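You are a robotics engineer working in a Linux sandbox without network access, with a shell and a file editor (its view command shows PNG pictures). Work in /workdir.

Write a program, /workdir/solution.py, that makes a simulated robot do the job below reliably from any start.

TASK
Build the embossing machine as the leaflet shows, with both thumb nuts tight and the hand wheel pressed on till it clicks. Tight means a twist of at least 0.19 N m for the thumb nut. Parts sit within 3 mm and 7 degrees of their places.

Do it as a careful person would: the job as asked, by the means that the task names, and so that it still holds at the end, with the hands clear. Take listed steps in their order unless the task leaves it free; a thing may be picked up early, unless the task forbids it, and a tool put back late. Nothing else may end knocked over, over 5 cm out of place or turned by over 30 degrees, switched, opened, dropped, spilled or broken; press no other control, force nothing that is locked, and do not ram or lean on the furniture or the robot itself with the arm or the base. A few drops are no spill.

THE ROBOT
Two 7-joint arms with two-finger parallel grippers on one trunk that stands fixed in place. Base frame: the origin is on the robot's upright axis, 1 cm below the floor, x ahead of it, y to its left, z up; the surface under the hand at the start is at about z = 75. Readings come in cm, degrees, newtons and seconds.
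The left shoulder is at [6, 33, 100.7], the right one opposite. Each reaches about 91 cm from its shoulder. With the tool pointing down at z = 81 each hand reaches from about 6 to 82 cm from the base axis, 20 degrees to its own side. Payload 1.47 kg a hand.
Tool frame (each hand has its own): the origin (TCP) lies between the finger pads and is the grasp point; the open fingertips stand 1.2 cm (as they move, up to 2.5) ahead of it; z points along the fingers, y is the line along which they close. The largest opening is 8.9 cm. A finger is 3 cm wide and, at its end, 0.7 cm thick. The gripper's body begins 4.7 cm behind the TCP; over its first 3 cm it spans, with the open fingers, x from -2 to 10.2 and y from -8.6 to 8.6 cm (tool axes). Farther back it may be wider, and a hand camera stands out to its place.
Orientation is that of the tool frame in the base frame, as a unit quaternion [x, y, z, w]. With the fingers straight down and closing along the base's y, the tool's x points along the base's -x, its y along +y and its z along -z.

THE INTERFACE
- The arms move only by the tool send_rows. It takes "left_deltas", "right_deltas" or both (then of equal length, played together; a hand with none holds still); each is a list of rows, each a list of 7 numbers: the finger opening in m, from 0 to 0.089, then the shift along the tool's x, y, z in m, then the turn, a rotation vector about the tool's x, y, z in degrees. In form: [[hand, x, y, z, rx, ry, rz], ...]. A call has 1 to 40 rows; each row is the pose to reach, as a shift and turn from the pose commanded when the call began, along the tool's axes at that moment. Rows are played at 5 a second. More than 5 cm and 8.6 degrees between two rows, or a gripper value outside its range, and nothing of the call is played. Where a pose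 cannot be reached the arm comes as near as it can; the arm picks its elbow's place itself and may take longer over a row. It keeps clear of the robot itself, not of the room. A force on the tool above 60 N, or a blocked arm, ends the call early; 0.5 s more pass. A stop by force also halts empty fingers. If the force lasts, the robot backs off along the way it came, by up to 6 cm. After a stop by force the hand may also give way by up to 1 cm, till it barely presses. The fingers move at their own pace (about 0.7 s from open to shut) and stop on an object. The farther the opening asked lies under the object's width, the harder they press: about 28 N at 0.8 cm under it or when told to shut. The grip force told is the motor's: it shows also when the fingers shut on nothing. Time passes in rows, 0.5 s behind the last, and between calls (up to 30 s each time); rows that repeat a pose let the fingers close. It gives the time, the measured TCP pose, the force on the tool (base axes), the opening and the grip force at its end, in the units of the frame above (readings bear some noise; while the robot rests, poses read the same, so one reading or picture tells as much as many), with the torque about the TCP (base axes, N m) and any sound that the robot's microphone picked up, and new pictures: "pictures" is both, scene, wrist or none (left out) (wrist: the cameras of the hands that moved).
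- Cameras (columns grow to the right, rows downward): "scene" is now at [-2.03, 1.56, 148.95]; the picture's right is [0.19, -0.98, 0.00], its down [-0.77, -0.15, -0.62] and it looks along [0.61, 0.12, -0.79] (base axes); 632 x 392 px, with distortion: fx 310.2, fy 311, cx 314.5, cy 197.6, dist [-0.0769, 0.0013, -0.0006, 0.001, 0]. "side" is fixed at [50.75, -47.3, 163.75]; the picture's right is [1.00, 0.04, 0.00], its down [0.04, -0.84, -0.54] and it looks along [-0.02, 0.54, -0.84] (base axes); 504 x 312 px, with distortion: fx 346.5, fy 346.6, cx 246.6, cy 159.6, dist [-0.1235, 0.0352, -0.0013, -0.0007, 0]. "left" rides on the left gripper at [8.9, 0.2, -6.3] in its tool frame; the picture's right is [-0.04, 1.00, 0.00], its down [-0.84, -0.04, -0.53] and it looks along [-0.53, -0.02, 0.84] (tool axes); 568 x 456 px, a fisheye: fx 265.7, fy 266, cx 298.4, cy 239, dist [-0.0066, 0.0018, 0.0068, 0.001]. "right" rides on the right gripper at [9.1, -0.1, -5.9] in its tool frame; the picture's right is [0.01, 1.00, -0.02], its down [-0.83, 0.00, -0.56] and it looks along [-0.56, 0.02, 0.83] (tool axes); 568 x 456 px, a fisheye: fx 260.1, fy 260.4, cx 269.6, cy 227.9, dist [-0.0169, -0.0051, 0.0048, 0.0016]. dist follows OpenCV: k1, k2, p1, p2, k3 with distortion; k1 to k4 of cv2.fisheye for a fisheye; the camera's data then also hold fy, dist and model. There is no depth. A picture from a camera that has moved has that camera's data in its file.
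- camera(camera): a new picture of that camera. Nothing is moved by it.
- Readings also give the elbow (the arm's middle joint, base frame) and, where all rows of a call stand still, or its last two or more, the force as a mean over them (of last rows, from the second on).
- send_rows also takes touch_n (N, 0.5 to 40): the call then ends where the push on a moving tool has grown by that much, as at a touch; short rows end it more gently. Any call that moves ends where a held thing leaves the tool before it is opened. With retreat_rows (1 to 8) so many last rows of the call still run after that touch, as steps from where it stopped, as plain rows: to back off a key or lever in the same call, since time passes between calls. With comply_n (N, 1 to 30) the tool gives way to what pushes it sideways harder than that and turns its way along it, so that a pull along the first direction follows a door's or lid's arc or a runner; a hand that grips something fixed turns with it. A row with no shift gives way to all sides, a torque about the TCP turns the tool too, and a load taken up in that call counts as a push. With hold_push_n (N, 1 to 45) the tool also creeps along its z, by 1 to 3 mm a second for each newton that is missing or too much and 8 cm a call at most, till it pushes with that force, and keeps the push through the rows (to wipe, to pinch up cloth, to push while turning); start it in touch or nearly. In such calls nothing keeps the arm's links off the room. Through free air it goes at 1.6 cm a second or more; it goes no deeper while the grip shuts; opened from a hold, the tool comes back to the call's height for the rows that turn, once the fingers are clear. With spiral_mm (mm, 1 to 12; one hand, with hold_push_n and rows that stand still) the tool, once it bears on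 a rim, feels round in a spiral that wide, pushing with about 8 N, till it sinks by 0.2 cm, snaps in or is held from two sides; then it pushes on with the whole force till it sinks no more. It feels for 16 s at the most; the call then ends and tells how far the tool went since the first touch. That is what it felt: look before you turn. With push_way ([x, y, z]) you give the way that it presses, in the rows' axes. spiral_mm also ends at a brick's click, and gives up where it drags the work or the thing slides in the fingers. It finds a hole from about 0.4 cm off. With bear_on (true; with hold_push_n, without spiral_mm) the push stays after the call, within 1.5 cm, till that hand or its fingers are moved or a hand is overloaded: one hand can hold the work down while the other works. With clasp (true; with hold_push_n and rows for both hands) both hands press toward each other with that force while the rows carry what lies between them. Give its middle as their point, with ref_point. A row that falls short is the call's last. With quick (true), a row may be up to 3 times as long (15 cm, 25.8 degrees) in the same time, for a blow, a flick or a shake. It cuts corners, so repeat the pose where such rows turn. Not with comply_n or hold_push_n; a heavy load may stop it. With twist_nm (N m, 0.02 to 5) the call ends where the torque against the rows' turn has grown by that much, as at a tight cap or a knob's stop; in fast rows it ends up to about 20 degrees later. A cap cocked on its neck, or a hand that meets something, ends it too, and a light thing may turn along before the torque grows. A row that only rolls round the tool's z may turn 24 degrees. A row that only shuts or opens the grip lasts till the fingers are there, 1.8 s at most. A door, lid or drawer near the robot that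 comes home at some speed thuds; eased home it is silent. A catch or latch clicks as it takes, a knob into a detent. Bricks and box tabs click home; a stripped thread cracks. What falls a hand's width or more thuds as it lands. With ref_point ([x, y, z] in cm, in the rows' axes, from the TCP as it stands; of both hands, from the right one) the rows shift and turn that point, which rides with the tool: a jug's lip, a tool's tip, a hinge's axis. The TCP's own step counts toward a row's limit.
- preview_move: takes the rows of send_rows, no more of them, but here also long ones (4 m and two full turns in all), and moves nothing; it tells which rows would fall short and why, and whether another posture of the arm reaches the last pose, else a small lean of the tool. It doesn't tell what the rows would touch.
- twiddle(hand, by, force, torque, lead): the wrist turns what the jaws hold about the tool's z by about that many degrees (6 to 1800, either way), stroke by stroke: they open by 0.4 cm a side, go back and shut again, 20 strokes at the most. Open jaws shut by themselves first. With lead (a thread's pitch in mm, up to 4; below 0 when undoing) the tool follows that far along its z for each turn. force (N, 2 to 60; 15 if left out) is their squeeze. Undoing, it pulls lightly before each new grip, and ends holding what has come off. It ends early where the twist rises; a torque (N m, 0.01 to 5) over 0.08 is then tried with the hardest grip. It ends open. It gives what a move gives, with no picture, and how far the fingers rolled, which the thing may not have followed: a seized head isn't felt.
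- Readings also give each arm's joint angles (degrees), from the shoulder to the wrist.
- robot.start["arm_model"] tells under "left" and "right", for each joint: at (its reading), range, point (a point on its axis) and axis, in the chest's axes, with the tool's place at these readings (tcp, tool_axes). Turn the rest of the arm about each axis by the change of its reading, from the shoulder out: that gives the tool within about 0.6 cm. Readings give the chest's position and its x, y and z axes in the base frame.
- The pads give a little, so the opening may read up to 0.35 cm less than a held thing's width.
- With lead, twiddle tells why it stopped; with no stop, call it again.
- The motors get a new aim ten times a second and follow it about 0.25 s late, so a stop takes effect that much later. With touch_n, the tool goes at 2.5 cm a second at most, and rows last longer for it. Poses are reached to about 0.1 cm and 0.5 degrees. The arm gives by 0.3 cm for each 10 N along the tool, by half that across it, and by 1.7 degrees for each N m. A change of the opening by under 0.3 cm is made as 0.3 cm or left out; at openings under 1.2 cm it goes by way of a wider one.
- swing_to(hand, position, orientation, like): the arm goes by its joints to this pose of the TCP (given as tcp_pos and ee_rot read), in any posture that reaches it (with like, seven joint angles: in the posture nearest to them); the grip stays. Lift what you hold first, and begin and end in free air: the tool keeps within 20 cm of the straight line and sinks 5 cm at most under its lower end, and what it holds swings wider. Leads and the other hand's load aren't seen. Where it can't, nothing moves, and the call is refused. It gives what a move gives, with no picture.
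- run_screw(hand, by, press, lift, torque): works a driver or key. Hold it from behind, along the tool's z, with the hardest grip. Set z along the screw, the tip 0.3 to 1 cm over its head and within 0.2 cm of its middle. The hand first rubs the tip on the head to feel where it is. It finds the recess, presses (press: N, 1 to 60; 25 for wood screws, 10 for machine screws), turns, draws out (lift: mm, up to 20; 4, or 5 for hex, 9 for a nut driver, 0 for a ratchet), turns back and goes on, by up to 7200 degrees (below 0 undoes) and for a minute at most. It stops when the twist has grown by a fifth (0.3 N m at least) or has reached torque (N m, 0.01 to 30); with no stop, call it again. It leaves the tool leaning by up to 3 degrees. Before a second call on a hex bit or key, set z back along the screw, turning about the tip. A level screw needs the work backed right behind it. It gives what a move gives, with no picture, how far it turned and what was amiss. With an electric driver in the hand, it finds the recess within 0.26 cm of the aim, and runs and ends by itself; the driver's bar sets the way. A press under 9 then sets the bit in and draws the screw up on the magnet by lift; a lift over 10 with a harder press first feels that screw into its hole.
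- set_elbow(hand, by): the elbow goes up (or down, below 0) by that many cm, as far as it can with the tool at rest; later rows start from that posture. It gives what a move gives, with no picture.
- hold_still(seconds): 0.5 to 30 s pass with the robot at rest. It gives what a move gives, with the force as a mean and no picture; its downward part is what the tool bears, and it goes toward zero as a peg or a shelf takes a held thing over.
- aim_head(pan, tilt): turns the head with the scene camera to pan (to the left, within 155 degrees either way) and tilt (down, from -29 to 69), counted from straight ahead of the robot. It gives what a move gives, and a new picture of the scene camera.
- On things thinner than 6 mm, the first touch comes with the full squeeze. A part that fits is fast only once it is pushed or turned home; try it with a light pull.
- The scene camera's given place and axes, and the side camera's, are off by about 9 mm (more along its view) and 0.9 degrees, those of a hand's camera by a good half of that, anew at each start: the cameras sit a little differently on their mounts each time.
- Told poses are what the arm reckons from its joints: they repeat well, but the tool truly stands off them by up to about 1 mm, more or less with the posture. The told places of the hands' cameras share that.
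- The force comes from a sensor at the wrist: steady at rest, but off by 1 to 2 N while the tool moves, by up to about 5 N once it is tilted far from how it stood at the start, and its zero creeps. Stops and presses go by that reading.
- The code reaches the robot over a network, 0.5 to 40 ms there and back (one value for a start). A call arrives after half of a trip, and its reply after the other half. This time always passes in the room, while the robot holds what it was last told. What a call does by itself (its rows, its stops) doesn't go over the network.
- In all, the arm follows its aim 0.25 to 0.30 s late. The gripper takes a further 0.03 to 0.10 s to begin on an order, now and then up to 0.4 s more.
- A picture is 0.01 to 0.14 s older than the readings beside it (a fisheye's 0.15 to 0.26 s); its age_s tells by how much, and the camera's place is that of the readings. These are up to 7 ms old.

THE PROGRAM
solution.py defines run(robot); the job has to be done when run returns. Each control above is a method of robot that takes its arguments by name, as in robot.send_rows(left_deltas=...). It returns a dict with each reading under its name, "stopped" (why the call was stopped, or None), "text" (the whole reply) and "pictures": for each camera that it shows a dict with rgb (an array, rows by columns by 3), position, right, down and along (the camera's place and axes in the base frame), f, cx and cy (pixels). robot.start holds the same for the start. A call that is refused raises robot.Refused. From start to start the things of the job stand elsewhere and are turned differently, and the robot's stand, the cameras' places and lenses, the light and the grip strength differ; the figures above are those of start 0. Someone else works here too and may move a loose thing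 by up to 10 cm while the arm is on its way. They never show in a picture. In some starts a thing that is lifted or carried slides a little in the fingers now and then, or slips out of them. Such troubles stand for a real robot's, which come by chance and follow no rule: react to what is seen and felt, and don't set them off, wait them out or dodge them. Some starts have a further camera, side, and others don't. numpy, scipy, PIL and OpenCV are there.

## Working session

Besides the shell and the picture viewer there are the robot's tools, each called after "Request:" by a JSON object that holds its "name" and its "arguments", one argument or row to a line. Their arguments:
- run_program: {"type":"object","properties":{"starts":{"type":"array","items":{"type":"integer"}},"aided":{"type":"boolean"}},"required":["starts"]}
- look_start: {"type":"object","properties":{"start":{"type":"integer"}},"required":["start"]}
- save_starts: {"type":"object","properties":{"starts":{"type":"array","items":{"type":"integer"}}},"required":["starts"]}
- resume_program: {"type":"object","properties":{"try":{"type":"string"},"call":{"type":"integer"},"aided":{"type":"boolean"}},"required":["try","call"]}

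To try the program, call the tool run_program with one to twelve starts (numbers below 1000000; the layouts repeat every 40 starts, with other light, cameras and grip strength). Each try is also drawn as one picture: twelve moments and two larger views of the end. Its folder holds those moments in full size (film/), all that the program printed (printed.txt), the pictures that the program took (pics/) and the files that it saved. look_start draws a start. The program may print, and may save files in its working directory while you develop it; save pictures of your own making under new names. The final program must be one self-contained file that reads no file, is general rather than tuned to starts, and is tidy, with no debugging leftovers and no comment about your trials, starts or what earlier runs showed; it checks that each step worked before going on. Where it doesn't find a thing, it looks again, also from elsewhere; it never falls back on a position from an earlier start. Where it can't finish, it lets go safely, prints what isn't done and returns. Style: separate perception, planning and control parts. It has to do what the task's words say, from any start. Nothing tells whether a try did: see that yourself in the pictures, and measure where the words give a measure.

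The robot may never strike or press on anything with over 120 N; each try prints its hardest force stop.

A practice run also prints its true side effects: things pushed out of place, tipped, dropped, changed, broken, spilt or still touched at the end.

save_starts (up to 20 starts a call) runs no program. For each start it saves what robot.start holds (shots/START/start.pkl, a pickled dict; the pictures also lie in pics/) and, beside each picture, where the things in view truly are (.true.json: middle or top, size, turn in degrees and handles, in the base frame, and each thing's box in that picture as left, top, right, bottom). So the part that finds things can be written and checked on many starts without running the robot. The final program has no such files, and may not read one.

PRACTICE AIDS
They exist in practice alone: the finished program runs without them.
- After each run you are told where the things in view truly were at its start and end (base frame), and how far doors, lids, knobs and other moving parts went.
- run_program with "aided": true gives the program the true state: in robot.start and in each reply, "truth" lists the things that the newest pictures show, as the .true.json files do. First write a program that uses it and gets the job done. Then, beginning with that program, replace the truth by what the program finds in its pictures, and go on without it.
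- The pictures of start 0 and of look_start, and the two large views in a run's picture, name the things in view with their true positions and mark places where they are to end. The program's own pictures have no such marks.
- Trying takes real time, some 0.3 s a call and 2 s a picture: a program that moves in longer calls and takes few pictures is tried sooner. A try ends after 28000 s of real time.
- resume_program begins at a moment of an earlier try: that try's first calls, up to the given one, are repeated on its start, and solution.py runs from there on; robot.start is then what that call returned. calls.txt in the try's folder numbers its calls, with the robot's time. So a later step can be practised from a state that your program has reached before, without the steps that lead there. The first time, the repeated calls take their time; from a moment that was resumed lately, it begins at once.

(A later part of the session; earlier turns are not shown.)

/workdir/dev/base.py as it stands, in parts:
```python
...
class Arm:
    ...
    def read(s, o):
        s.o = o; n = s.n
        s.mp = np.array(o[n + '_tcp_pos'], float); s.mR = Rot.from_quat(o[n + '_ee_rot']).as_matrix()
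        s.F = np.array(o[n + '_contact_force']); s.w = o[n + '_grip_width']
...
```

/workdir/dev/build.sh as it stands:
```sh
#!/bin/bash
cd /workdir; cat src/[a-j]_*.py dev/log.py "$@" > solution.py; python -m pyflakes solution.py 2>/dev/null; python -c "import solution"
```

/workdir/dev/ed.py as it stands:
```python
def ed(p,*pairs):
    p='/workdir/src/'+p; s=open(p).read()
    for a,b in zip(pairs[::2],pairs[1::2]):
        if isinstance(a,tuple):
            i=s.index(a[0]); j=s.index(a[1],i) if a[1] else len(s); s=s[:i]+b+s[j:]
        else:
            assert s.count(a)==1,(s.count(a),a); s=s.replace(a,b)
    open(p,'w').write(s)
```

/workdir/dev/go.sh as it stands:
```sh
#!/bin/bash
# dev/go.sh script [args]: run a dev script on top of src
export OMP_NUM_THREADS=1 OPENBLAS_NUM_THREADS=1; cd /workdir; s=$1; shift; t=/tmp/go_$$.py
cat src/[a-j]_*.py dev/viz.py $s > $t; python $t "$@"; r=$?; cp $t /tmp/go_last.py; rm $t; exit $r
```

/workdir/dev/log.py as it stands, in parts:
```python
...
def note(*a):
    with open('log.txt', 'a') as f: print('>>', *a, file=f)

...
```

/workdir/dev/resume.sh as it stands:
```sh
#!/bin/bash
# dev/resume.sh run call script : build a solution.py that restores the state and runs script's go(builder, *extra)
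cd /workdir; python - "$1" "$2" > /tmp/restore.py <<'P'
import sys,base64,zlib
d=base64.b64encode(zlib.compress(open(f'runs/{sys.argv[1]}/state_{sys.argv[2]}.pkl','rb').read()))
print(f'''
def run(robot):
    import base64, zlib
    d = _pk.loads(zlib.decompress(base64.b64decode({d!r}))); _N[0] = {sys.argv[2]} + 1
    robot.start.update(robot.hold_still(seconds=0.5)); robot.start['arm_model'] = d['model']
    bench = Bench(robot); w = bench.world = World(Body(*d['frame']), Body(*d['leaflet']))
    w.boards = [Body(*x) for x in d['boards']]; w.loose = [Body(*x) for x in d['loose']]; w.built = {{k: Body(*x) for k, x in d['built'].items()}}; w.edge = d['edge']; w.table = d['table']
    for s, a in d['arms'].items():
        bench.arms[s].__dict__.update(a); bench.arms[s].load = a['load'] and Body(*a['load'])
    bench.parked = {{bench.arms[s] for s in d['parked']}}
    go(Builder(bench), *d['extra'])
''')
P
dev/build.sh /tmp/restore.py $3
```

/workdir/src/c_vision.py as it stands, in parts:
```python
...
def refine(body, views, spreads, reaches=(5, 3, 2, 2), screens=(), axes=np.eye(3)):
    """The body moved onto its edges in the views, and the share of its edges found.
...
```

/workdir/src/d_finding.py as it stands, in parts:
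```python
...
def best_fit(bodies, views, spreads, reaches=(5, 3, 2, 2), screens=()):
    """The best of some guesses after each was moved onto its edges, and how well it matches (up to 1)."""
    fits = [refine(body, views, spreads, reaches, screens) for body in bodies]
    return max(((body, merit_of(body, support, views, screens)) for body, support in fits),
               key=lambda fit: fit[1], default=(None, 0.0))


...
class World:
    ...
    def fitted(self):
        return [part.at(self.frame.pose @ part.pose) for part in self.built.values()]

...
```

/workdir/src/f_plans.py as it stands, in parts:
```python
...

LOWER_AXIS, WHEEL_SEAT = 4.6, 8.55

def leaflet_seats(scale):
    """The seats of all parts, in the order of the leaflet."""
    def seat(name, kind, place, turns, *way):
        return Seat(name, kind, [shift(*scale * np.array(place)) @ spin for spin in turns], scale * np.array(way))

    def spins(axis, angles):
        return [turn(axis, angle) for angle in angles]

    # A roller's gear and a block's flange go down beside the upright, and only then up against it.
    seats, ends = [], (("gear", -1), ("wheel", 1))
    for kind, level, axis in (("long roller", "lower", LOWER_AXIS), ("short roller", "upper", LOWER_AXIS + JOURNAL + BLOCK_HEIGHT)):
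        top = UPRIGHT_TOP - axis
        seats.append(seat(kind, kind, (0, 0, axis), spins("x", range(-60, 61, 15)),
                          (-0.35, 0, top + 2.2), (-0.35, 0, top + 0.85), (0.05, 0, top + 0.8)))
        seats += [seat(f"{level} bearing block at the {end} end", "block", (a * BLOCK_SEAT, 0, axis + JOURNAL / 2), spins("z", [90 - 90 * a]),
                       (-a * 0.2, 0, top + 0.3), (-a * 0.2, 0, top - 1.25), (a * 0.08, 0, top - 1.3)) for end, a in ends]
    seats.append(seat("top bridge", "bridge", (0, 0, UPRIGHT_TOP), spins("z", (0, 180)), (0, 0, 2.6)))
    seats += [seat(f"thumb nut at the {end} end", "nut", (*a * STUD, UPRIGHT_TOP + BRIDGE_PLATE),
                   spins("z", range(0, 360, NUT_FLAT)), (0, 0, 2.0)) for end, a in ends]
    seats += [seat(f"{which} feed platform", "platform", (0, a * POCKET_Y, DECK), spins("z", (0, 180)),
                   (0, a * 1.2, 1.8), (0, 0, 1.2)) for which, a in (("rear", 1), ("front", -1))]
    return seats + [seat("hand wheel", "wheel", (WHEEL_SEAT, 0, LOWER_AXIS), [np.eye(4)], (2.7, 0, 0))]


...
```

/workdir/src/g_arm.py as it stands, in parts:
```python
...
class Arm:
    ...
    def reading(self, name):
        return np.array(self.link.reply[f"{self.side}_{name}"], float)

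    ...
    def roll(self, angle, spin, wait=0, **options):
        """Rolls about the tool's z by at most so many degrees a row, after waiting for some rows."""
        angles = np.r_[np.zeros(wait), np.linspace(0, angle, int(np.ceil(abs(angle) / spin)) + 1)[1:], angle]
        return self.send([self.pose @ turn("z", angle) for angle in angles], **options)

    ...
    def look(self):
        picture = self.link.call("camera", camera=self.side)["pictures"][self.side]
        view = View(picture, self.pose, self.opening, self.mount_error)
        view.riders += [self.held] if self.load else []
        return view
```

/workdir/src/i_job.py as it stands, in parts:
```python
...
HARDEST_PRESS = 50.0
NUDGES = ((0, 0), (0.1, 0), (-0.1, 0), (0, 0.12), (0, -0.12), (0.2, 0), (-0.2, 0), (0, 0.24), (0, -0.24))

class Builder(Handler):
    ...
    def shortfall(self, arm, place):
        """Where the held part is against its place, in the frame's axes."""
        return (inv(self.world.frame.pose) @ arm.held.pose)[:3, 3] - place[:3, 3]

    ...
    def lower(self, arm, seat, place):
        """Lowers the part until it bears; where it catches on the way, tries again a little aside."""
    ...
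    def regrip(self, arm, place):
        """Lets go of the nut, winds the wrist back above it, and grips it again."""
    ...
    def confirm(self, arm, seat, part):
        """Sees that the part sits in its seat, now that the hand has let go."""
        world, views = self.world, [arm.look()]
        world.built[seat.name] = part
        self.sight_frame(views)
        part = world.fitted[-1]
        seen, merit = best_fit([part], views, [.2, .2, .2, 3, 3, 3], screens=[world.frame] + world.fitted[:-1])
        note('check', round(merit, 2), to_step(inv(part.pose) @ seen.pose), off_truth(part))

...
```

View /workdir/runs/019_start2/film.png

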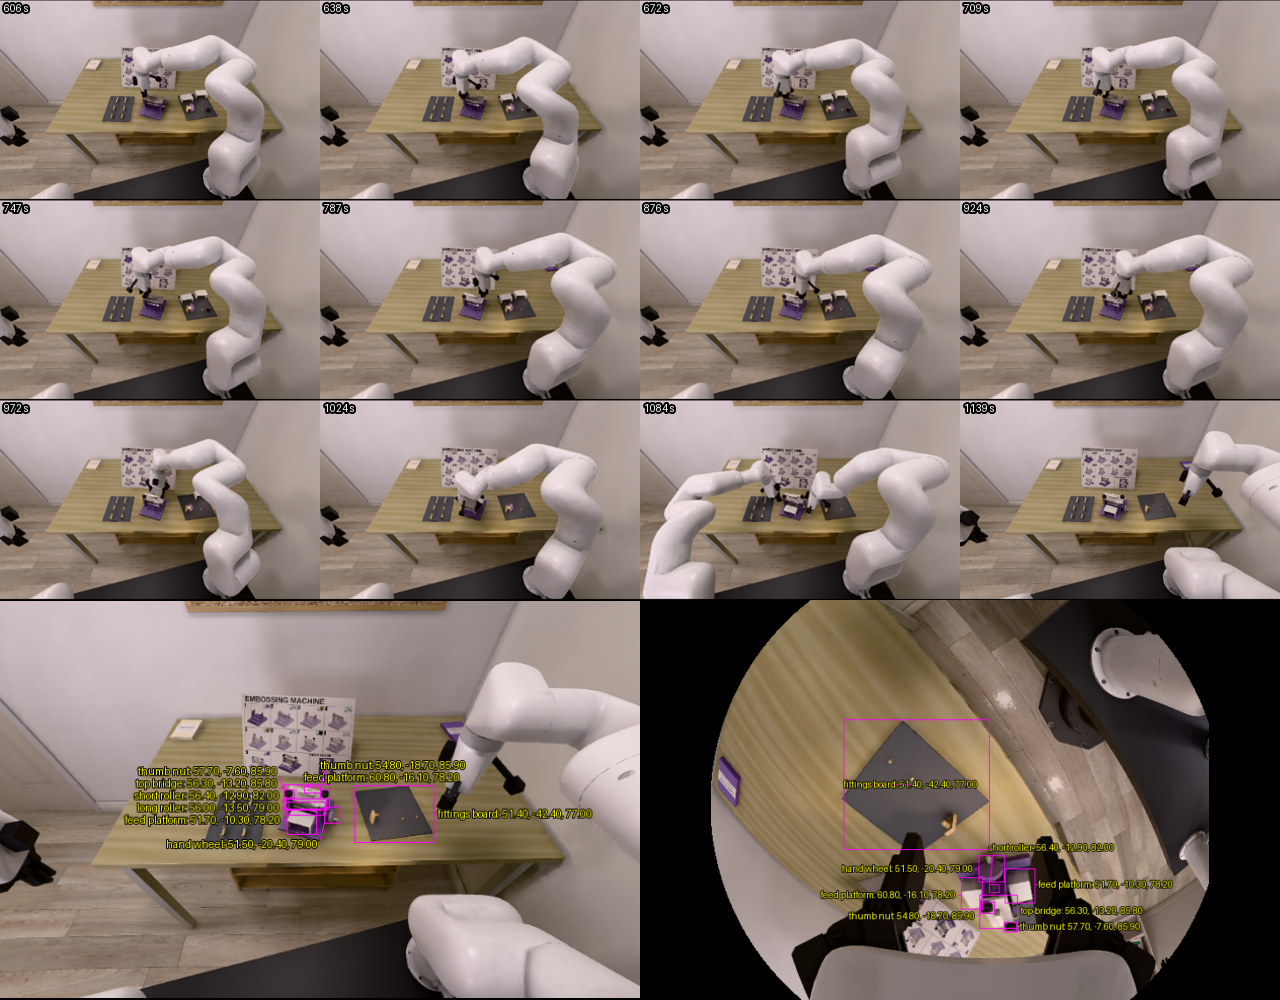

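```bash
cd /workdir && grep "twist_nm': 0.36" runs/019_start2/log.txt | grep -oE "stopped in row [0-9]+"; PYTHONPATH=dev python - <<'E'
from ed import ed
ed('i_job.py','NUDGES = ((0, 0), (0.1, 0), (-0.1, 0), (0, 0.12), (0, -0.12), (0.2, 0), (-0.2, 0), (0, 0.24), (0, -0.24))',
'''NUDGES = ((0, 0), (0.1, 0), (-0.1, 0), (0, 0.12), (0, -0.12), (0.14, 0.14), (-0.14, 0.14), (-0.14, -0.14), (0.14, -0.14),
          (0.24, 0), (-0.24, 0), (0, 0.26), (0, -0.26))''',
'''        seen, merit = best_fit([part], views, [.2, .2, .2, 3, 3, 3], screens=[world.frame] + world.fitted[:-1])
''','''        seen, merit = refine(part, views, [.2, .2, .2, 3, 3, 3], screens=[world.frame] + world.fitted[:-1])
''')
ed('f_plans.py','4.6, 8.55','4.6, 8.65','(2.7, 0, 0)','(2.6, 0, 0)')
E
dev/build.sh; cat dev/fake.py | head -30
```

```text
stopped in row 16
stopped in row 6
stopped in row 10
stopped in row 7
class Fake:
    """kinematics only"""
    class Refused(Exception): pass
    def __init__(self,n):
        self.start=pickle.load(open(f'/workdir/shots/{n}/start.pkl','rb')); self.start['truth']=truth(n)
        self.r=dict(self.start); self.r['stopped']=None; self.r['text']=''
        l=Link(self); self.arms={s:Arm(l,s) for s in ('left','right')}
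        self.P={s:a.pose for s,a in self.arms.items()}; self.Q={s:a.joints for s,a in self.arms.items()}; self.low=1e9
    def put(self,s,P,q=None):
        q,ok=self.arms[s].reach.solve(P,[self.Q[s] if q is None else q])
        if not ok[0] or abs(q[0][6])>175: print('UNREACHED',s,P[:3,3],q)
        self.P[s]=P; self.Q[s]=q[0]; self.low=min(self.low,P[2,3])
        self.r=dict(self.r); self.r[s+'_tcp_pos']=P[:3,3].round(2).tolist(); self.r[s+'_ee_rot']=Rotation.from_matrix(P[:3,:3]).as_quat().tolist(); self.r[s+'_joint angles']=q[0].tolist()
    def send_rows(self,**a):
        for s in ('left','right'):
            P0=self.P[s]
            for row in a.get(s+'_deltas',[]):
                P=P0@from_step(np.r_[np.array(row[1:4])*100,row[4:]]); d,an=gap(self.P[s],P)
                if d>5 or an>8.6: raise self.Refused('row too long')
                self.put(s,P)
        return self.r
    def swing_to(self,hand,position,orientation,like):
        P=shift(*position); P[:3,:3]=Rotation.from_quat(orientation).as_matrix(); self.put(hand,P,like); return self.r
    def camera(self,camera): return self.r
    def aim_head(self,pan,tilt): return self.r
```

```bash
cd /workdir && cat > dev/lint.py <<'E'
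import ast,builtins,symtable,sys,re
src=open(sys.argv[1]).read(); top=symtable.symtable(src,'s','exec')
defined={s.get_name() for s in top.get_symbols() if s.is_assigned() or s.is_imported() or s.is_namespace()}|set(dir(builtins))
def walk(t):
    for s in t.get_symbols():
        if s.is_global() and s.is_referenced() and s.get_name() not in defined: print('undefined',s.get_name(),'in',t.get_name())
        if t.get_type()=='function' and s.is_local() and not s.is_referenced() and s.get_name() not in('_','self','.0') and not any(s.get_name() in c.get_identifiers() for c in t.get_children()): print('unused local',s.get_name(),'in',t.get_name())
    for c in t.get_children(): walk(c)
walk(top)
tree=ast.parse(src)
names=[n.name for n in ast.walk(tree) if isinstance(n,(ast.FunctionDef,ast.ClassDef))]+[s for s in defined if s.isupper()]
print('unused:',[n for n in set(names) if len(re.findall(r'\b'+n+r'\b',src))==1 and not n.startswith('__')])
attrs={n.attr for n in ast.walk(tree) if isinstance(n,ast.Attribute) and isinstance(n.ctx,ast.Store)}|set(names)
print('attrs?',{n.attr for n in ast.walk(tree) if isinstance(n,ast.Attribute) and (getattr(n.value,'id',None) or getattr(n.value,'attr',None)) in('self','arm','bench','world','planner','link','view','brace','reach','builder') and n.attr not in attrs})
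E
python dev/lint.py solution.py
```

```text
unused local centre in lathe
unused local angles in lathe
unused local spacing in __init__
unused local centre in _rim_points
unused local radius in _rim_points
unused local up in _rim_points
unused local prong in frame_solids
unused local but in screens
unused local n in edge_equations
unused local points in mark_contrast
unused local kind in spun
unused local place in spun
unused local scale in spun
unused local rest in spun
unused local spreads in best_fit
unused local reaches in best_fit
unused local step in lambda
unused local but in things
unused local low in ground
unused local bearing in posture
unused local level in leaflet_seats
unused local place in seat
unused local axis in spins
unused local point in pinches
unused local width in pinches
unused local cost in pinches
unused local aside in pinches
unused local spot in resting_poses
unused local foot in resting_poses
unused local slants in resting_poses
unused local parts in without
unused local tools in free_spots
unused local tools in station_cost
unused local start in follow
unused local relief in slide_frame
unused local distance in step
unused local sense in step
unused local builder in checkpoint
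unused: ['on_level', 'run']
attrs? {'SWIVELS', 'SOLVED'}
```

Request:
{"name": "run_program", "arguments": {
  "starts": [6,8,9,16,18,19],
  "aided": true
}}

```text
start 6: the program ran to its end; ended at 381 s after 142 calls; force stops 0; side effects: none; picture: runs/020_start6/film.png
truly, at the start (base frame, cm): long roller middle [45.6, 22.8, 77.2], turned 21.0 degrees; short roller middle [51.2, 25.7, 77.2], turned 21.0 degrees; top bridge middle [57.6, 31.0, 77.2], turned -71.0 degrees; bearing block middle [52.3, -12.6, 76.1], turned 144.0 degrees; bearing block middle [52.2, -20.1, 76.1], turned -98.0 degrees; bearing block middle [55.1, -21.3, 76.1], turned 52.0 degrees; bearing block middle [55.3, -29.4, 76.1], turned 165.0 degrees; feed platform middle [66.5, -9.0, 76.8], turned 71.0 degrees; feed platform middle [67.1, -23.6, 77.1], turned -10.0 degrees; thumb nut middle [58.4, -22.1, 75.9], turned 99.0 degrees; thumb nut middle [59.4, -26.8, 75.9], turned -68.0 degrees; hand wheel middle [57.4, -14.4, 78.4], turned 100.0 degrees; embosser frame middle [60.8, 5.7, 80.3], turned -56.0 degrees; fittings board middle [61.8, -18.9, 77.1], turned -78.0 degrees; roller board middle [52.4, 25.9, 75.7], turned -69.0 degrees
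truly, at the end (base frame, cm): long roller middle [61.2, 5.1, 79.1], turned 34.0 degrees; short roller middle [60.8, 5.7, 81.9], turned 34.0 degrees; top bridge middle [57.6, 31.0, 77.2], turned -71.0 degrees; bearing block middle [52.1, -5.9, 75.6], turned -90.0 degrees; bearing block middle [58.2, 9.7, 80.5], turned 124.0 degrees; bearing block middle [63.7, 1.5, 80.5], turned -55.0 degrees; bearing block middle [55.3, -29.4, 76.1], turned 165.0 degrees; feed platform middle [66.5, -9.0, 76.8], turned 71.0 degrees; feed platform middle [67.1, -23.6, 77.1], turned -10.0 degrees; thumb nut middle [58.4, -22.1, 75.9], turned 99.0 degrees; thumb nut middle [59.4, -26.8, 75.9], turned -68.0 degrees; hand wheel middle [57.4, -14.4, 78.4], turned 101.0 degrees; roller board middle [52.4, 25.9, 75.7], turned -69.0 degrees
upper bearing block at the gear end: the left hand finds no place to look from
upper bearing block at the gear end: the left hand finds no place to look from
upper bearing block at the gear end: the left hand finds no place to look from
upper bearing block at the gear end: the left hand finds no place to look from
upper bearing block at the gear end: the left hand finds no place to look from
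Not done: ['upper bearing block at the gear end', 'upper bearing block at the wheel end', 'top bridge', 'thumb nut at the gear end', 'thumb nut at the wheel end', 'rear feed platform', 'front feed platform', 'hand wheel']

start 8: the program crashed; ended at 821 s after 348 calls; force stops 2, the hardest at 89 N; side effects: emb bridge is still touched; emb nut0 is still touched; emb frame hangs over the edge; picture: runs/020_start8/film.png
truly, at the start (base frame, cm): long roller middle [59.2, 32.7, 77.1], turned 11.0 degrees; short roller middle [65.2, 34.5, 77.1], turned 11.0 degrees; top bridge middle [72.2, 33.2, 77.0], turned -73.0 degrees; bearing block middle [60.2, -16.3, 75.4], turned 120.0 degrees; bearing block middle [66.5, -10.7, 76.0], turned -37.0 degrees; bearing block middle [69.0, -23.0, 76.0], turned 109.0 degrees; bearing block middle [69.9, -26.7, 76.0], turned 143.0 degrees; feed platform middle [75.8, -7.4, 76.7], turned -27.0 degrees; feed platform middle [82.4, -16.8, 77.0], turned -120.0 degrees; thumb nut middle [70.9, -20.0, 75.8], turned -138.0 degrees; thumb nut middle [76.5, -26.3, 75.8], turned -81.0 degrees; hand wheel middle [70.0, -14.4, 78.2], turned 113.0 degrees; embosser frame middle [67.2, 5.2, 80.2], turned -59.0 degrees; roller board middle [66.3, 34.5, 75.6], turned -79.0 degrees
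truly, at the end (base frame, cm): long roller middle [53.7, 19.8, 78.9], turned -168.0 degrees; short roller middle [53.8, 19.1, 81.7], turned -168.0 degrees; top bridge middle [53.7, 19.3, 85.4], turned -78.0 degrees; bearing block middle [52.7, 24.2, 83.2], turned 102.0 degrees; bearing block middle [52.7, 24.1, 80.3], turned 102.0 degrees; bearing block middle [54.8, 14.6, 83.2], turned -78.0 degrees; bearing block middle [54.8, 14.5, 80.3], turned -77.0 degrees; feed platform middle [75.8, -7.5, 76.7], turned -27.0 degrees; feed platform middle [82.4, -16.9, 77.0], turned -119.0 degrees; thumb nut middle [56.5, 14.5, 85.8], turned 112.0 degrees; thumb nut middle [56.5, -13.5, 75.2], turned -24.0 degrees; hand wheel middle [70.0, -14.6, 78.1], turned 112.0 degrees; embosser frame middle [53.8, 19.3, 80.2], turned 102.0 degrees; roller board middle [66.2, 36.9, 75.6], turned -87.0 degrees; fittings board middle [75.1, -18.1, 77.0], turned -67.0 degrees; embosser leaflet middle [100.6, 19.5, 87.7], turned -62.0 degrees
thumb nut at the gear end: the nut is not where it was
thumb nut at the gear end: the nut is not where it was
thumb nut at the gear end: the thumb nut at the gear end does not tighten
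thumb nut at the gear end: the frame is not to be seen
thumb nut at the gear end: the left arm did not arrive: stopped in row 13 (left hand): the force on the tool passed its limit at 82 N (the readings are from after the stop); the commanded pose is now the measured one
Traceback (most recent call last):
  File "solution.py", line 2040, in run
    builder.free_hands()
    ~~~~~~~~~~~~~~~~~~^^
  File "solution.py", line 1769, in free_hands
    self.put_down(arm, goal)
    ~~~~~~~~~~~~~^^^^^^^^^^^
  File "solution.py", line 1753, in put_down
    self.bench.go(arm, [shift(z=2.0) @ tool, tool])
    ~~~~~~~~~~~~~^^^^^^^^^^^^^^^^^^^^^^^^^^^^^^^^^^
  File "solution.py", line 1537, in go
    self.travel(arm, poses, headroom)
    ~~~~~~~~~~~^^^^^^^^^^^^^^^^^^^^^^
  File "solution.py", line 1525, in travel
    arm.travel(poses[0], posture, self.room(arm, headroom), (self.world.table if self.world else TOLD_TABLE) + 10)
    ~~~~~~~~~~^^^^^^^^^^^^^^^^^^^^^^^^^^^^^^^^^^^^^^^^^^^^^^^^^^^^^^^^^^^^^^^^^^^^^^^^^^^^^^^^^^^^^^^^^^^^^^^^^^^^
  File "solution.py", line 1479, in travel
    raise Trouble(f"the {self.side} arm did not arrive: {reply['stopped'] or 'it fell short'}")
<run_path>.Trouble: the left arm did not arrive: stopped in row 5 (left hand): the force on the tool passed its limit at 89 N (the readings are from after the stop); the commanded pose is now the measured one

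start 9: the program ran to its end; ended at 1257 s after 565 calls; force stops 0; side effects: none; picture: runs/020_start9/film.png
truly, at the start (base frame, cm): long roller middle [50.2, 30.9, 76.4], turned -135.0 degrees; short roller middle [54.5, 36.3, 76.4], turned -135.0 degrees; top bridge middle [61.9, 40.5, 76.4], turned -34.0 degrees; bearing block middle [55.7, -9.6, 75.2], turned -10.0 degrees; bearing block middle [64.2, -15.4, 75.2], turned 163.0 degrees; bearing block middle [62.6, -25.6, 75.2], turned -72.0 degrees; bearing block middle [52.5, -25.9, 75.2], turned 150.0 degrees; feed platform middle [69.8, -12.4, 76.3], turned -75.0 degrees; feed platform middle [69.4, -23.7, 76.3], turned 140.0 degrees; thumb nut middle [58.4, -18.2, 75.0], turned 7.0 degrees; thumb nut middle [59.3, -23.2, 75.0], turned -82.0 degrees; hand wheel middle [61.6, -11.3, 77.6], turned 82.0 degrees; embosser frame middle [64.4, 8.2, 79.8], turned -58.0 degrees; fittings board middle [64.4, -17.6, 76.3], turned -98.0 degrees; roller board middle [55.3, 36.8, 74.8], turned -45.0 degrees
truly, at the end (base frame, cm): long roller middle [54.1, 9.2, 78.4], turned -158.0 degrees; short roller middle [53.8, 9.9, 81.5], turned -158.0 degrees; top bridge middle [53.9, 9.6, 85.5], turned 113.0 degrees; bearing block middle [51.8, 14.6, 80.0], turned 112.0 degrees; bearing block middle [51.8, 14.6, 83.1], turned 113.0 degrees; bearing block middle [55.9, 4.7, 83.1], turned -68.0 degrees; feed platform middle [59.1, 11.8, 77.6], turned -68.0 degrees; feed platform middle [48.6, 7.5, 77.6], turned 113.0 degrees; thumb nut middle [50.0, 14.2, 85.6], turned 118.0 degrees; thumb nut middle [57.7, 5.0, 85.6], turned 71.0 degrees; hand wheel middle [57.3, 1.2, 78.4], turned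 -158.0 degrees; roller board middle [55.3, 36.9, 74.8], turned -45.0 degrees
Not done: []

start 16: the program ran to its end; ended at 1195 s after 533 calls; force stops 0; side effects: none; picture: runs/020_start16/film.png
truly, at the start (base frame, cm): long roller middle [62.9, 25.9, 76.3], turned -35.0 degrees; short roller middle [68.6, 22.8, 76.3], turned -35.0 degrees; top bridge middle [71.3, 14.3, 76.1], turned 44.0 degrees; bearing block middle [52.1, -22.5, 75.2], turned -59.0 degrees; bearing block middle [48.5, -29.0, 75.2], turned 50.0 degrees; bearing block middle [55.7, -39.1, 75.2], turned 128.0 degrees; bearing block middle [68.3, -37.2, 75.2], turned 42.0 degrees; feed platform middle [65.2, -28.2, 76.3], turned -74.0 degrees; feed platform middle [63.6, -39.0, 76.3], turned 92.0 degrees; thumb nut middle [59.0, -33.4, 75.0], turned 51.0 degrees; thumb nut middle [49.6, -35.5, 75.0], turned -35.0 degrees; hand wheel middle [55.3, -26.8, 77.5], turned 82.0 degrees; fittings board middle [58.0, -32.7, 76.3], turned -98.0 degrees; embosser frame middle [64.2, -4.6, 79.5], turned -116.0 degrees; roller board middle [69.4, 21.9, 74.8], turned -125.0 degrees
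truly, at the end (base frame, cm): long roller middle [58.9, 0.6, 78.2], turned -47.0 degrees; short roller middle [59.5, 1.2, 81.2], turned -47.0 degrees; top bridge middle [59.3, 1.0, 85.0], turned -138.0 degrees; bearing block middle [55.6, -2.4, 79.7], turned -137.0 degrees; bearing block middle [63.0, 4.4, 79.7], turned 43.0 degrees; bearing block middle [63.0, 4.4, 82.6], turned 42.0 degrees; bearing block middle [55.6, -2.5, 82.6], turned -139.0 degrees; feed platform middle [62.9, -3.0, 77.5], turned -137.0 degrees; feed platform middle [55.6, 4.9, 77.5], turned -137.0 degrees; thumb nut middle [56.5, -3.9, 85.1], turned -177.0 degrees; thumb nut middle [62.1, 5.9, 85.1], turned -5.0 degrees; hand wheel middle [52.9, -4.9, 78.2], turned -47.0 degrees; fittings board middle [58.0, -32.7, 76.3], turned -98.0 degrees
top bridge: the left arm did not arrive: stopped in row 17 (left hand): the held thing left the tool; the commanded pose is now the measured one
top bridge: the bridge slipped out of the fingers
Not done: []

start 18: the program crashed; ended at 1276 s after 554 calls; force stops 4, the hardest at 89 N; side effects: emb bridge is still touched; emb nut1 is still touched; emb right was pushed out of place; emb nut1 was turned back after it was tightened; picture: runs/020_start18/film.png
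truly, at the start (base frame, cm): long roller middle [54.8, 36.1, 75.8], turned 3.0 degrees; short roller middle [61.3, 37.2, 75.8], turned 2.0 degrees; top bridge middle [69.2, 37.4, 75.8], turned 92.0 degrees; bearing block middle [72.8, -14.6, 74.7], turned -140.0 degrees; bearing block middle [63.5, -16.7, 74.7], turned -157.0 degrees; bearing block middle [67.5, -23.2, 74.7], turned 97.0 degrees; bearing block middle [70.2, -29.3, 74.7], turned -78.0 degrees; feed platform middle [77.1, -10.4, 75.8], turned -23.0 degrees; feed platform middle [81.8, -22.6, 75.8], turned 56.0 degrees; thumb nut middle [71.6, -20.7, 74.5], turned -18.0 degrees; thumb nut middle [75.2, -26.2, 74.5], turned 167.0 degrees; hand wheel middle [68.2, -13.4, 77.0], turned 120.0 degrees; embosser frame middle [72.2, 16.5, 79.1], turned -93.0 degrees; roller board middle [62.4, 37.0, 74.3], turned -87.0 degrees
truly, at the end (base frame, cm): long roller middle [61.5, -9.6, 77.8], turned 172.0 degrees; short roller middle [61.4, -10.3, 80.7], turned 172.0 degrees; top bridge middle [61.4, -10.0, 84.6], turned 83.0 degrees; bearing block middle [60.8, -15.2, 82.2], turned -97.0 degrees; bearing block middle [62.1, -5.0, 79.3], turned 83.0 degrees; bearing block middle [60.8, -15.1, 79.2], turned -96.0 degrees; bearing block middle [62.1, -5.0, 82.2], turned 83.0 degrees; feed platform middle [80.1, -18.4, 75.8], turned -16.0 degrees; feed platform middle [86.2, -30.0, 75.8], turned 62.0 degrees; thumb nut middle [62.5, -15.6, 84.7], turned 82.0 degrees; thumb nut middle [60.4, -4.4, 84.8], turned 68.0 degrees; hand wheel middle [71.7, -22.9, 77.0], turned 117.0 degrees; embosser frame middle [61.5, -10.0, 79.1], turned 83.0 degrees; fittings board middle [77.9, -25.0, 75.8], turned -52.0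 degrees; embosser leaflet middle [94.5, 21.2, 86.4], turned -83.0 degrees; roller board middle [62.4, 36.9, 74.3], turned -88.0 degrees
lower bearing block at the wheel end: the block is not where it was
thumb nut at the wheel end: the thumb nut at the wheel end does not tighten
thumb nut at the wheel end: the frame is not to be seen
thumb nut at the wheel end: the right arm did not arrive: stopped in row 17 (right hand): the force on the tool passed its limit at 62 N (the readings are from after the stop); the commanded pose is now the measured one
thumb nut at the wheel end: the right arm did not arrive: stopped in row 6 (right hand): the force on the tool passed its limit at 89 N (the readings are from after the stop); the commanded pose is now the measured one
thumb nut at the wheel end: the right arm did not arrive: stopped in row 6 (right hand): the force on the tool passed its limit at 80 N (the readings are from after the stop); the commanded pose is now the measured one
Traceback (most recent call last):
  File "solution.py", line 2040, in run
    builder.free_hands()
    ~~~~~~~~~~~~~~~~~~^^
  File "solution.py", line 1769, in free_hands
    self.put_down(arm, goal)
    ~~~~~~~~~~~~~^^^^^^^^^^^
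  File "solution.py", line 1753, in put_down
    self.bench.go(arm, [shift(z=2.0) @ tool, tool])
    ~~~~~~~~~~~~~^^^^^^^^^^^^^^^^^^^^^^^^^^^^^^^^^^
  File "solution.py", line 1537, in go
    self.travel(arm, poses, headroom)
    ~~~~~~~~~~~^^^^^^^^^^^^^^^^^^^^^^
  File "solution.py", line 1525, in travel
    arm.travel(poses[0], posture, self.room(arm, headroom), (self.world.table if self.world else TOLD_TABLE) + 10)
    ~~~~~~~~~~^^^^^^^^^^^^^^^^^^^^^^^^^^^^^^^^^^^^^^^^^^^^^^^^^^^^^^^^^^^^^^^^^^^^^^^^^^^^^^^^^^^^^^^^^^^^^^^^^^^^
  File "solution.py", line 1479, in travel
    raise Trouble(f"the {self.side} arm did not arrive: {reply['stopped'] or 'it fell short'}")
<run_path>.Trouble: the right arm did not arrive: stopped in row 6 (right hand): the force on the tool passed its limit at 85 N (the readings are from after the stop); the commanded pose is now the measured one

start 19: the program ran to its end; ended at 1193 s after 583 calls; force stops 0; side effects: none; picture: runs/020_start19/film.png
truly, at the start (base frame, cm): long roller middle [53.2, 23.5, 76.3], turned -1.0 degrees; short roller middle [60.3, 24.3, 76.3], turned 179.0 degrees; top bridge middle [68.9, 23.2, 76.3], turned 75.0 degrees; bearing block middle [46.4, -19.9, 75.1], turned 163.0 degrees; bearing block middle [47.3, -27.2, 75.1], turned -177.0 degrees; bearing block middle [56.4, -36.8, 75.1], turned 17.0 degrees; bearing block middle [45.4, -36.6, 75.1], turned 168.0 degrees; feed platform middle [64.3, -30.7, 76.2], turned 83.0 degrees; feed platform middle [65.7, -40.7, 75.9], turned 16.0 degrees; thumb nut middle [50.2, -30.2, 74.9], turned 127.0 degrees; thumb nut middle [51.7, -34.7, 74.9], turned 136.0 degrees; hand wheel middle [53.7, -22.9, 77.5], turned 81.0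 degrees; embosser frame middle [61.0, -2.5, 79.7], turned -51.0 degrees; roller board middle [61.2, 24.0, 74.7], turned -91.0 degrees; fittings board middle [56.4, -29.2, 76.2], turned -99.0 degrees
truly, at the end (base frame, cm): long roller middle [61.5, -3.2, 78.3], turned 38.0 degrees; short roller middle [61.0, -2.5, 81.4], turned -142.0 degrees; top bridge middle [61.3, -2.8, 85.4], turned 128.0 degrees; bearing block middle [64.4, -6.9, 79.8], turned -51.0 degrees; bearing block middle [64.4, -6.9, 82.9], turned -52.0 degrees; bearing block middle [57.9, 1.4, 82.9], turned 128.0 degrees; bearing block middle [57.8, 1.4, 79.8], turned 128.0 degrees; feed platform middle [65.7, 0.7, 77.5], turned 128.0 degrees; feed platform middle [56.8, -6.3, 77.5], turned 128.0 degrees; thumb nut middle [66.1, -6.2, 85.5], turned 95.0 degrees; thumb nut middle [56.3, 0.5, 85.5], turned 167.0 degrees; hand wheel middle [66.8, -9.9, 78.3], turned 38.0 degrees; fittings board middle [56.5, -29.2, 76.2], turned -99.0 degrees
Not done: []
```

```bash
cd /workdir; for r in 8 18; do echo == $r; grep -E '>> (stroke|tighten|TROUBLE|===== thumb)' runs/020_start$r/log.txt | sed 's/  */ /g; s/^>> //' | cut -c1-130 | head -36; done; cat dev/ov.py dev/show.py
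```

```text
== 8
===== thumb nut at the gear end call 226 cpu 52
TROUBLE the nut is not where it was
===== thumb nut at the gear end call 233 cpu 53
TROUBLE the nut is not where it was
===== thumb nut at the gear end call 253 cpu 55
===== thumb nut at the gear end hover call 294 cpu 60
stroke [0.09 0.05 0.64] [-36.5 144.3] 2.55 False
stroke [0.17 0.1 0.62] [-33.1 141.7] 2.61 False
stroke [0.15 0.1 0.6 ] [-29.1 140.9] 2.61 False
stroke [0.14 0.11 0.59] [-26.7 141.2] 2.55 False
stroke [0.2 0.11 0.57] [-25.4 140.9] 2.55 False
TROUBLE the thumb nut at the gear end does not tighten
===== thumb nut at the gear end call 326 cpu 61
TROUBLE the frame is not to be seen
===== thumb nut at the gear end call 346 cpu 65
TROUBLE the left arm did not arrive: stopped in row 13 (left hand): the force on the tool passed its limit at 82 N (the readings a
== 18
TROUBLE the block is not where it was
===== thumb nut at the gear end call 294 cpu 65
===== thumb nut at the gear end hover call 311 cpu 66
stroke [-0. -0.11 0.82] [ -5.9 152.8] 2.52 False
stroke [-0.02 -0.07 0.75] [-10.4 142.8] 2.52 False
stroke [-0.14 -0.07 0.66] [-13.5 142. ] 2.52 False
stroke [-0.08 -0.07 0.58] [-15.5 142.1] 2.52 False
stroke [-0.05 -0.08 0.51] [-16.9 142.1] 2.52 False
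stroke [-0.17 -0.05 0.43] [-17.6 142.3] 2.52 False
stroke [-0.08 -0.07 0.38] [-17.7 142.9] 2.52 False
stroke [-0.04 -0.09 0.3 ] [-18. 142.8] 2.52 False
stroke [-0.06 -0.1 0.24] [-18.4 142.5] 2.52 False
stroke [-0.01 -0.1 0.2 ] [-18.5 142.5] 2.52 False
stroke [-0.06 -0.05 0.17] [5.1 7.1] 2.52 True
tighten [ 0. -0. 0.01 0.11 -0.25 11.35] [-0.08 -0.03] [-0.04 -0.04 0.16] [-0.44 -0.23 0.92] 2.52 hand): the torque gr
tighten [ 0.01 -0.01 0.01 -0.14 -0.1 5.15] [-0.05 0.06] [-0.04 -0.03 0.15] [-0.32 0.25 0.91] 2.52 and): the torque gre
===== thumb nut at the wheel end call 391 cpu 67
===== thumb nut at the wheel end hover call 409 cpu 68
stroke [-0.12 -0.04 0.59] [ -9.1 136.9] 2.52 False
stroke [-0.04 -0.07 0.5 ] [-13.6 138.1] 2.52 False
stroke [-0.05 -0.07 0.46] [-16.2 138.4] 2.52 False
stroke [ 0.01 -0.1 0.41] [-17.8 138.3] 2.52 False
stroke [-0.05 -0.08 0.32] [-18.7 138.6] 2.52 False
stroke [ 0.06 -0.1 0.27] [-19.4 138.3] 2.52 False
stroke [ 0.01 -0.18 0.22] [ 0.6 32.1] 2.52 True
tighten [-0.03 0.07 0.03 0.24 -0.26 69.98] [0.03 0.03] [-0.06 -0.08 0.19] [-1.39 -1.62 10.41] 2.52 
tighten [ 0. -0.01 0.02 0.19 -0.12 70.02] [0.04 0.04] [ 0.04 -0.09 0.17] [-6.87 -6.79 9.65] 2.52 
tighten [-0.01 0.01 0.02 0.4 -0.13 69.93] [0.04 0.02] [-0. -0.1 0.15] [-2.84 -3. 10.12] 2.52 
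tighten [ 0.02 -0.05 0.02 -0.18 0.35 69.85] [0.05 0.05] [ 0.04 -0.09 0.13] [-4.74 -2.56 10.17] 2.52 
tighten [-0. -0.01 0.02 -0.14 -0.23 69.88] [0.05 0.05] [-0. -0.08 0.11] [-5.13 -3.45 8.98] 2.52 
tighten [-0.03 0.04 0.02 -0.43 0.31 70.06] [0.03 0.03] [-0.06 -0.08 0.09] [-5.45 -3.88 10.23] 2.52 
tighten [-0.06 0.07 0.05 -0.09 0.22 69.48] [0.04 0.03] [-0.07 -0.03 0.04] [-3.26 -2.16 9.39] 2.52 
tighten [-0.04 0.08 0.01 -0.04 -0.07 69.82] [0.04 0.04] [-0.09 -0.05 0.03] [-4.94 -3.69 9.94] 2.52 
TROUBLE the thumb nut at the wheel end does not tighten
===== thumb nut at the wheel end call 532 cpu 69
TROUBLE the frame is not to be seen
# dev/go.sh dev/ov.py run idx [cols size]: logged views with the state known at the next view drawn in
R=records(sys.argv[1]); idx=eval(sys.argv[2]); cols=int(sys.argv[3]) if len(sys.argv)>3 else 3; size=int(sys.argv[4]) if len(sys.argv)>4 else 560; ims=[]
for i in idx:
    v=mkview(R[i]); st=R[i]['state']; bs=[]
    if st:
        w=unpack(st); bs=w.things()
        if v.tool is not None and st['arms'][v.tag]['load']: l=Body(*st['arms'][v.tag]['load']); bs=[l.at(v.tool@l.pose)]+bs
    im=np.ascontiguousarray(draw(v,bs,size,focus='all',dots=len(sys.argv)<6)[size//10:-size//10]); cv2.putText(im,str(i),(5,20),0,.7,(0,255,0),2); ims.append(im)
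save(tile(ims,cols))
R=records(sys.argv[1]); idx=eval(sys.argv[2]) if len(sys.argv)>2 else range(len(R)); cols=int(sys.argv[3]) if len(sys.argv)>3 else 4; k=float(sys.argv[4]) if len(sys.argv)>4 else .75
ims=[]
for i in idx:
    im=cv2.resize(raw(R[i]),None,fx=k,fy=k,interpolation=cv2.INTER_AREA if k<1 else cv2.INTER_CUBIC); cv2.putText(im,str(i),(5,20),0,.7,(0,255,0),2); ims.append(im)
save(tile(ims,cols))
```

```bash
cd /workdir && grep -nE '===== (short|upper bearing block at the gear)|view [0-9]+' runs/020_start19/log.txt | grep -A8 'short roller call' | cut -c1-80 | grep -oE 'view [0-9]+|=====.*' | tr '\n' ' '
```

```text
===== short roller call 106 cpu 44 view 32 view 33 view 34 view 35 view 36 ===== short roller hover call 123 cpu 45 view 37 ===== upper bearing block at the gear end call 146 cpu 45 
```

```bash
cd /workdir && dev/go.sh dev/show.py 020_start19 "[32,33,37]" 3 0.8; for r in 8 18 19 9 16; do echo == $r; grep -E '>> (lower|===== .*hover|load)' runs/020_start$r/log.txt | sed 's/  */ /g; s/^>> //' | awk '/hover/{printf "\n%s %s %s: ",$2,$3,$(NF-6)} /^lower/{gsub(/\]/,""); printf "%s ",$NF}'; echo; done | cut -c1-120 | tr '\n' '|' | sed 's/|==/\n==/g; s/ bearing//g; s/thumb //g'
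```

```text
== 8||long roller long: -0.03 |lower gear: -0.16 |lower wheel: -0.12 |short roller short: 0. |upper gear: -0.21 |upper wheel: -0.12 |top bridge top: 0.09 |nut gear: 1.08 0.65 
== 18||long roller long: 0.05 |lower gear: -0.12 |lower wheel: -0.1 |short roller short: 2.49 2.54 -0.01 |upper gear: -0.04 |upper wheel: -0.12 |top bridge top: 0.07 |nut gear: 0.84 |nut wheel: 1.07 1.08 1.06 1.04 1.07 1.05 1.07 0.67 
== 19||long roller long: 4.14 4.05 -0.09 |lower gear: -0.02 |lower wheel: -0.08 |short roller short: 2.12 1.95 2.07 1.99 2.13 2.11 -0.05 |upper gear: 0.15 |upper wheel: 0.12 |top bridge top: 0.07 |nut gear: 0.73 |nut wheel: 1.17 1.31 0.73 |rear feed feed: 0.63 0.64 0.66 0.62 0.62 0.63 0.67 0.66 0.65 0.66 0.67 0.63 0.57 |rear feed feed: 0.6 0.59 0.61 0.58 0.48 0.59 0.6 0.59 0.52 0.63 0.63 0.61 0.11 |front feed feed: 0.61 0.59 0.61 0.61 0.07 |hand wheel hand: 
== 9||long roller long: 4.2 2.02 -0.05 |lower gear: -0.19 |lower wheel: -0.2 |short roller short: 2.39 1.29 -0.05 |upper gear: -0.1 |upper wheel: -0.29 |top bridge top: 0.1 |nut gear: 0.76 |nut wheel: 0.78 |rear feed feed: 0.13 |front feed feed: 0.16 |hand wheel hand: 
== 16||long roller long: 0. |lower gear: -0.12 |lower wheel: -0.12 |short roller short: 0.03 |upper gear: -0.15 |upper wheel: -0.06 |top bridge top: 0.1 |nut gear: 0.68 |nut wheel: 0.72 |rear feed feed: 0.72 0.26 |front feed feed: 0.19 |hand wheel hand: |
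```

View /workdir/dev/m.png

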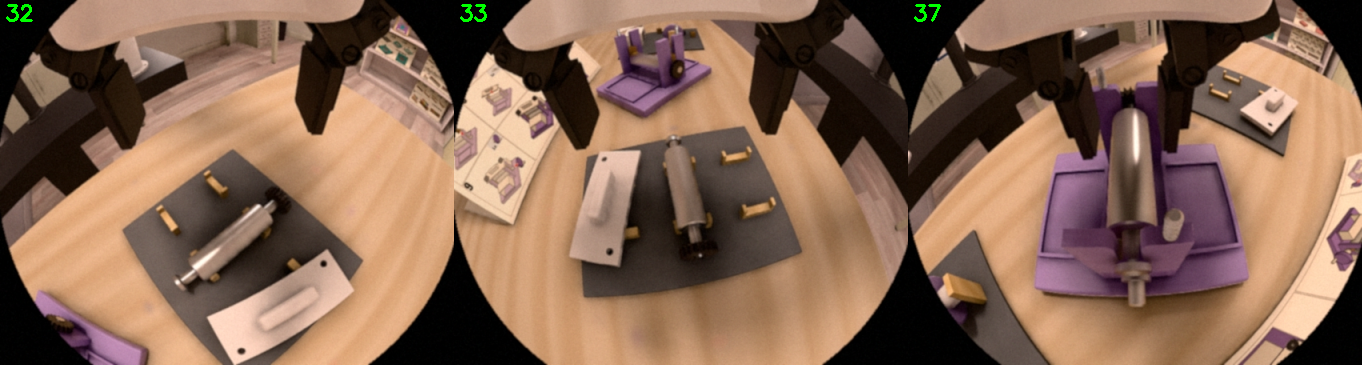

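```bash
cd /workdir && for r in 8 18; do grep -B1 "'twist_nm': 0.12" runs/020_start$r/log.txt | grep '^#' | sed -E "s/send_rows (left|right) //; s/\{.*\}//; s/ q=.*\] \[/ [/; s/t=[0-9.]+ //" | cut -c1-130 | tail -$([ $r = 8 ] && echo 8 || echo 14); done; cat > /tmp/e.py <<'E'
def go(B, side, place):
    arm = B.bench.arms[side]; seat = B.seats[7]
    def tr(): arm.look(); return [(t['centre'], t['yaw'], t['tilt']) for t in _TRUTH[0] if t['name'] in ('thumb nut', 'embosser frame', 'top bridge') and t['centre'][2] > 79]
    B.lower(arm, seat, place); note(tr())
    for push in (3.0, 3.0, 10.0, 10.0):
        B.regrip(arm, place); note('regrip', push, tr())
        for k in range(4):
            r = arm.roll(66, 18, hold_push_n=push, twist_nm=.12); note(arm.force, arm.reading('ft_torque'), B.shortfall(arm, place), bool(r['stopped']), tr() if k % 2 else '')
E
dev/resume.sh 020_start8 294 /tmp/e.py
```

```text
#305 n=2  p=[57.51, 8.51, 88.27] F=[-0.18, -0.85, 1.18] M=[-0.02, -0.01, 0.02] w=2.61/22.8 q=[33, 44, 9, 68, -7, 69, -109] 
#306 n=16  p=[57.54, 8.5, 88.25] F=[-0.6, -2.6, 2.7] M=[0.05, 0.03, 0.02] w=2.61/22.5 q=[59, 48, -33, 67, 25, 72, 142] 
#311 n=2  p=[57.53, 8.48, 88.22] F=[-0.01, -0.11, 0.58] M=[0.02, -0.01, 0.02] w=2.61/22.0 q=[30, 44, 14, 68, -11, 69, -111] 
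#312 n=16  p=[57.54, 8.5, 88.2] F=[1.1, 0.4, 2.8] M=[-0.02, 0.14, -0.01] w=2.61/22.1 q=[56, 47, -29, 68, 22, 71, 141] 
#317 n=2  p=[57.54, 8.49, 88.2] F=[-0.04, 0.0, 0.56] M=[-0.01, -0.03, 0.02] w=2.61/22.6 q=[28, 45, 18, 68, -13, 70, -112] 
#318 n=16  p=[57.53, 8.52, 88.19] F=[-0.2, 0.2, 2.6] M=[0.04, 0.07, 0.01] w=2.55/27.1 q=[55, 46, -27, 68, 20, 70, 141] 
#323 n=2  p=[57.52, 8.5, 88.14] F=[-0.1, 0.02, 0.71] M=[-0.01, -0.01, 0.02] w=2.55/23.1 q=[27, 45, 20, 68, -14, 70, -112] 
#324 n=16  p=[57.55, 8.47, 88.12] F=[-0.2, -2.0, 3.4] M=[-0.04, 0.03, 0.01] w=2.55/22.5 q=[54, 46, -25, 68, 19, 70, 141] 
#437 n=2  p=[62.29, -0.27, 87.47] F=[-0.82, -2.8, 1.82] M=[0.0, 0.02, 0.03] w=2.52/27.9 q=[3, 50, 44, 71, -33, 72, -131] 
#438 n=18  p=[62.22, -0.18, 87.39] F=[-1.4, -2.3, 3.1] M=[0.02, -0.28, 0.03] w=2.52/27.6 q=[36, 41, -9, 74, 7, 65, 137] 
#443 n=2  p=[62.2, -0.28, 87.37] F=[-0.25, -0.32, -0.06] M=[-0.06, 0.0, 0.03] w=2.52/23.0 q=[7, 46, 36, 73, -27, 69, -116] 
#444 n=17  p=[62.19, -0.25, 87.28] F=[-1.4, -1.6, 3.0] M=[-0.11, 0.04, 0.04] w=2.52/22.6 q=[39, 42, -14, 74, 10, 66, 138] 
#449 n=2  p=[62.19, -0.27, 87.3] F=[0.36, 0.52, 0.16] M=[0.0, 0.01, 0.02] w=2.52/22.3 q=[9, 45, 33, 73, -24, 68, -114] 
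#450 n=17  p=[62.19, -0.24, 87.26] F=[-0.4, 0.0, 2.3] M=[-0.02, 0.01, 0.01] w=2.52/22.6 q=[41, 42, -16, 74, 12, 66, 138] 
#455 n=2  p=[62.14, -0.27, 87.22] F=[-0.8, -0.69, 0.4] M=[-0.03, 0.02, 0.02] w=2.52/21.9 q=[10, 45, 31, 74, -23, 68, -113] 
#456 n=17  p=[62.16, -0.3, 87.17] F=[-2.3, -2.1, 2.6] M=[-0.04, 0.06, 0.03] w=2.52/27.3 q=[42, 42, -18, 74, 13, 66, 138] 
#461 n=2  p=[62.16, -0.3, 87.14] F=[1.08, 1.17, -0.21] M=[0.05, -0.05, 0.03] w=2.52/22.7 q=[11, 44, 30, 74, -22, 67, -113] 
#462 n=17  p=[62.19, -0.25, 87.05] F=[-1.2, 1.7, 3.1] M=[0.03, 0.06, 0.03] w=2.52/22.3 q=[43, 42, -19, 74, 14, 66, 139] 
#467 n=2  p=[62.1, -0.24, 86.99] F=[-0.09, 0.0, 0.24] M=[-0.02, 0.01, 0.02] w=2.52/22.0 q=[11, 44, 29, 74, -21, 67, -113] 
#468 n=16  p=[62.16, -0.34, 86.94] F=[-0.5, -1.7, 2.5] M=[-0.01, 0.05, 0.03] w=2.52/27.5 q=[43, 42, -19, 74, 14, 66, 138] 
#473 n=2  p=[62.27, -0.32, 87.02] F=[1.2, 1.33, 0.1] M=[0.03, 0.0, 0.02] w=2.52/22.6 q=[11, 44, 28, 74, -21, 67, -113] 
#474 n=17  p=[62.08, -0.3, 86.97] F=[-0.1, 1.7, 0.8] M=[0.07, 0.09, -0.18] w=2.52/23.0 ['stopped in row 11 (right hand): the torqu
```

Request:
{"name": "resume_program", "arguments": {
  "try": "020_start8",
  "call": 294,
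  "aided": true
}}

```text
start 8: the program ran to its end; ended at 768 s after 55 calls; force stops 0; side effects: emb nut0 is still touched; picture: runs/021_start8/film.png
truly, at the start (base frame, cm): long roller middle [59.2, 32.7, 77.1], turned 11.0 degrees; short roller middle [65.2, 34.5, 77.1], turned 11.0 degrees; top bridge middle [72.2, 33.2, 77.0], turned -73.0 degrees; bearing block middle [60.2, -16.3, 75.4], turned 120.0 degrees; bearing block middle [66.5, -10.7, 76.0], turned -37.0 degrees; bearing block middle [69.0, -23.0, 76.0], turned 109.0 degrees; bearing block middle [69.9, -26.7, 76.0], turned 143.0 degrees; feed platform middle [75.8, -7.4, 76.7], turned -27.0 degrees; feed platform middle [82.4, -16.8, 77.0], turned -120.0 degrees; thumb nut middle [70.9, -20.0, 75.8], turned -138.0 degrees; thumb nut middle [76.5, -26.3, 75.8], turned -81.0 degrees; hand wheel middle [70.0, -14.4, 78.2], turned 113.0 degrees; embosser frame middle [67.2, 5.2, 80.2], turned -59.0 degrees; roller board middle [66.3, 34.5, 75.6], turned -79.0 degrees
truly, at the end (base frame, cm): long roller middle [60.8, 3.8, 78.9], turned 16.0 degrees; short roller middle [60.6, 4.4, 81.7], turned 16.0 degrees; top bridge middle [60.7, 4.2, 85.4], turned 106.0 degrees; bearing block middle [62.0, -0.5, 83.2], turned -77.0 degrees; bearing block middle [62.0, -0.4, 80.3], turned -74.0 degrees; bearing block middle [59.4, 8.8, 83.2], turned 105.0 degrees; bearing block middle [59.3, 9.0, 80.3], turned 106.0 degrees; feed platform middle [75.8, -7.5, 76.7], turned -27.0 degrees; feed platform middle [82.4, -16.9, 77.0], turned -119.0 degrees; thumb nut middle [57.6, 8.8, 85.9], turned -174.0 degrees; thumb nut middle [56.5, -13.5, 75.2], turned -24.0 degrees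; hand wheel middle [70.0, -14.6, 78.1], turned 112.0 degrees; embosser frame middle [60.6, 4.2, 80.2], turned -74.0 degrees; roller board middle [66.2, 34.5, 75.6], turned -79.0 degrees; fittings board middle [75.1, -18.1, 77.0], turned -67.0 degrees; embosser leaflet middle [100.6, 19.5, 87.7], turned -62.0 degrees
```

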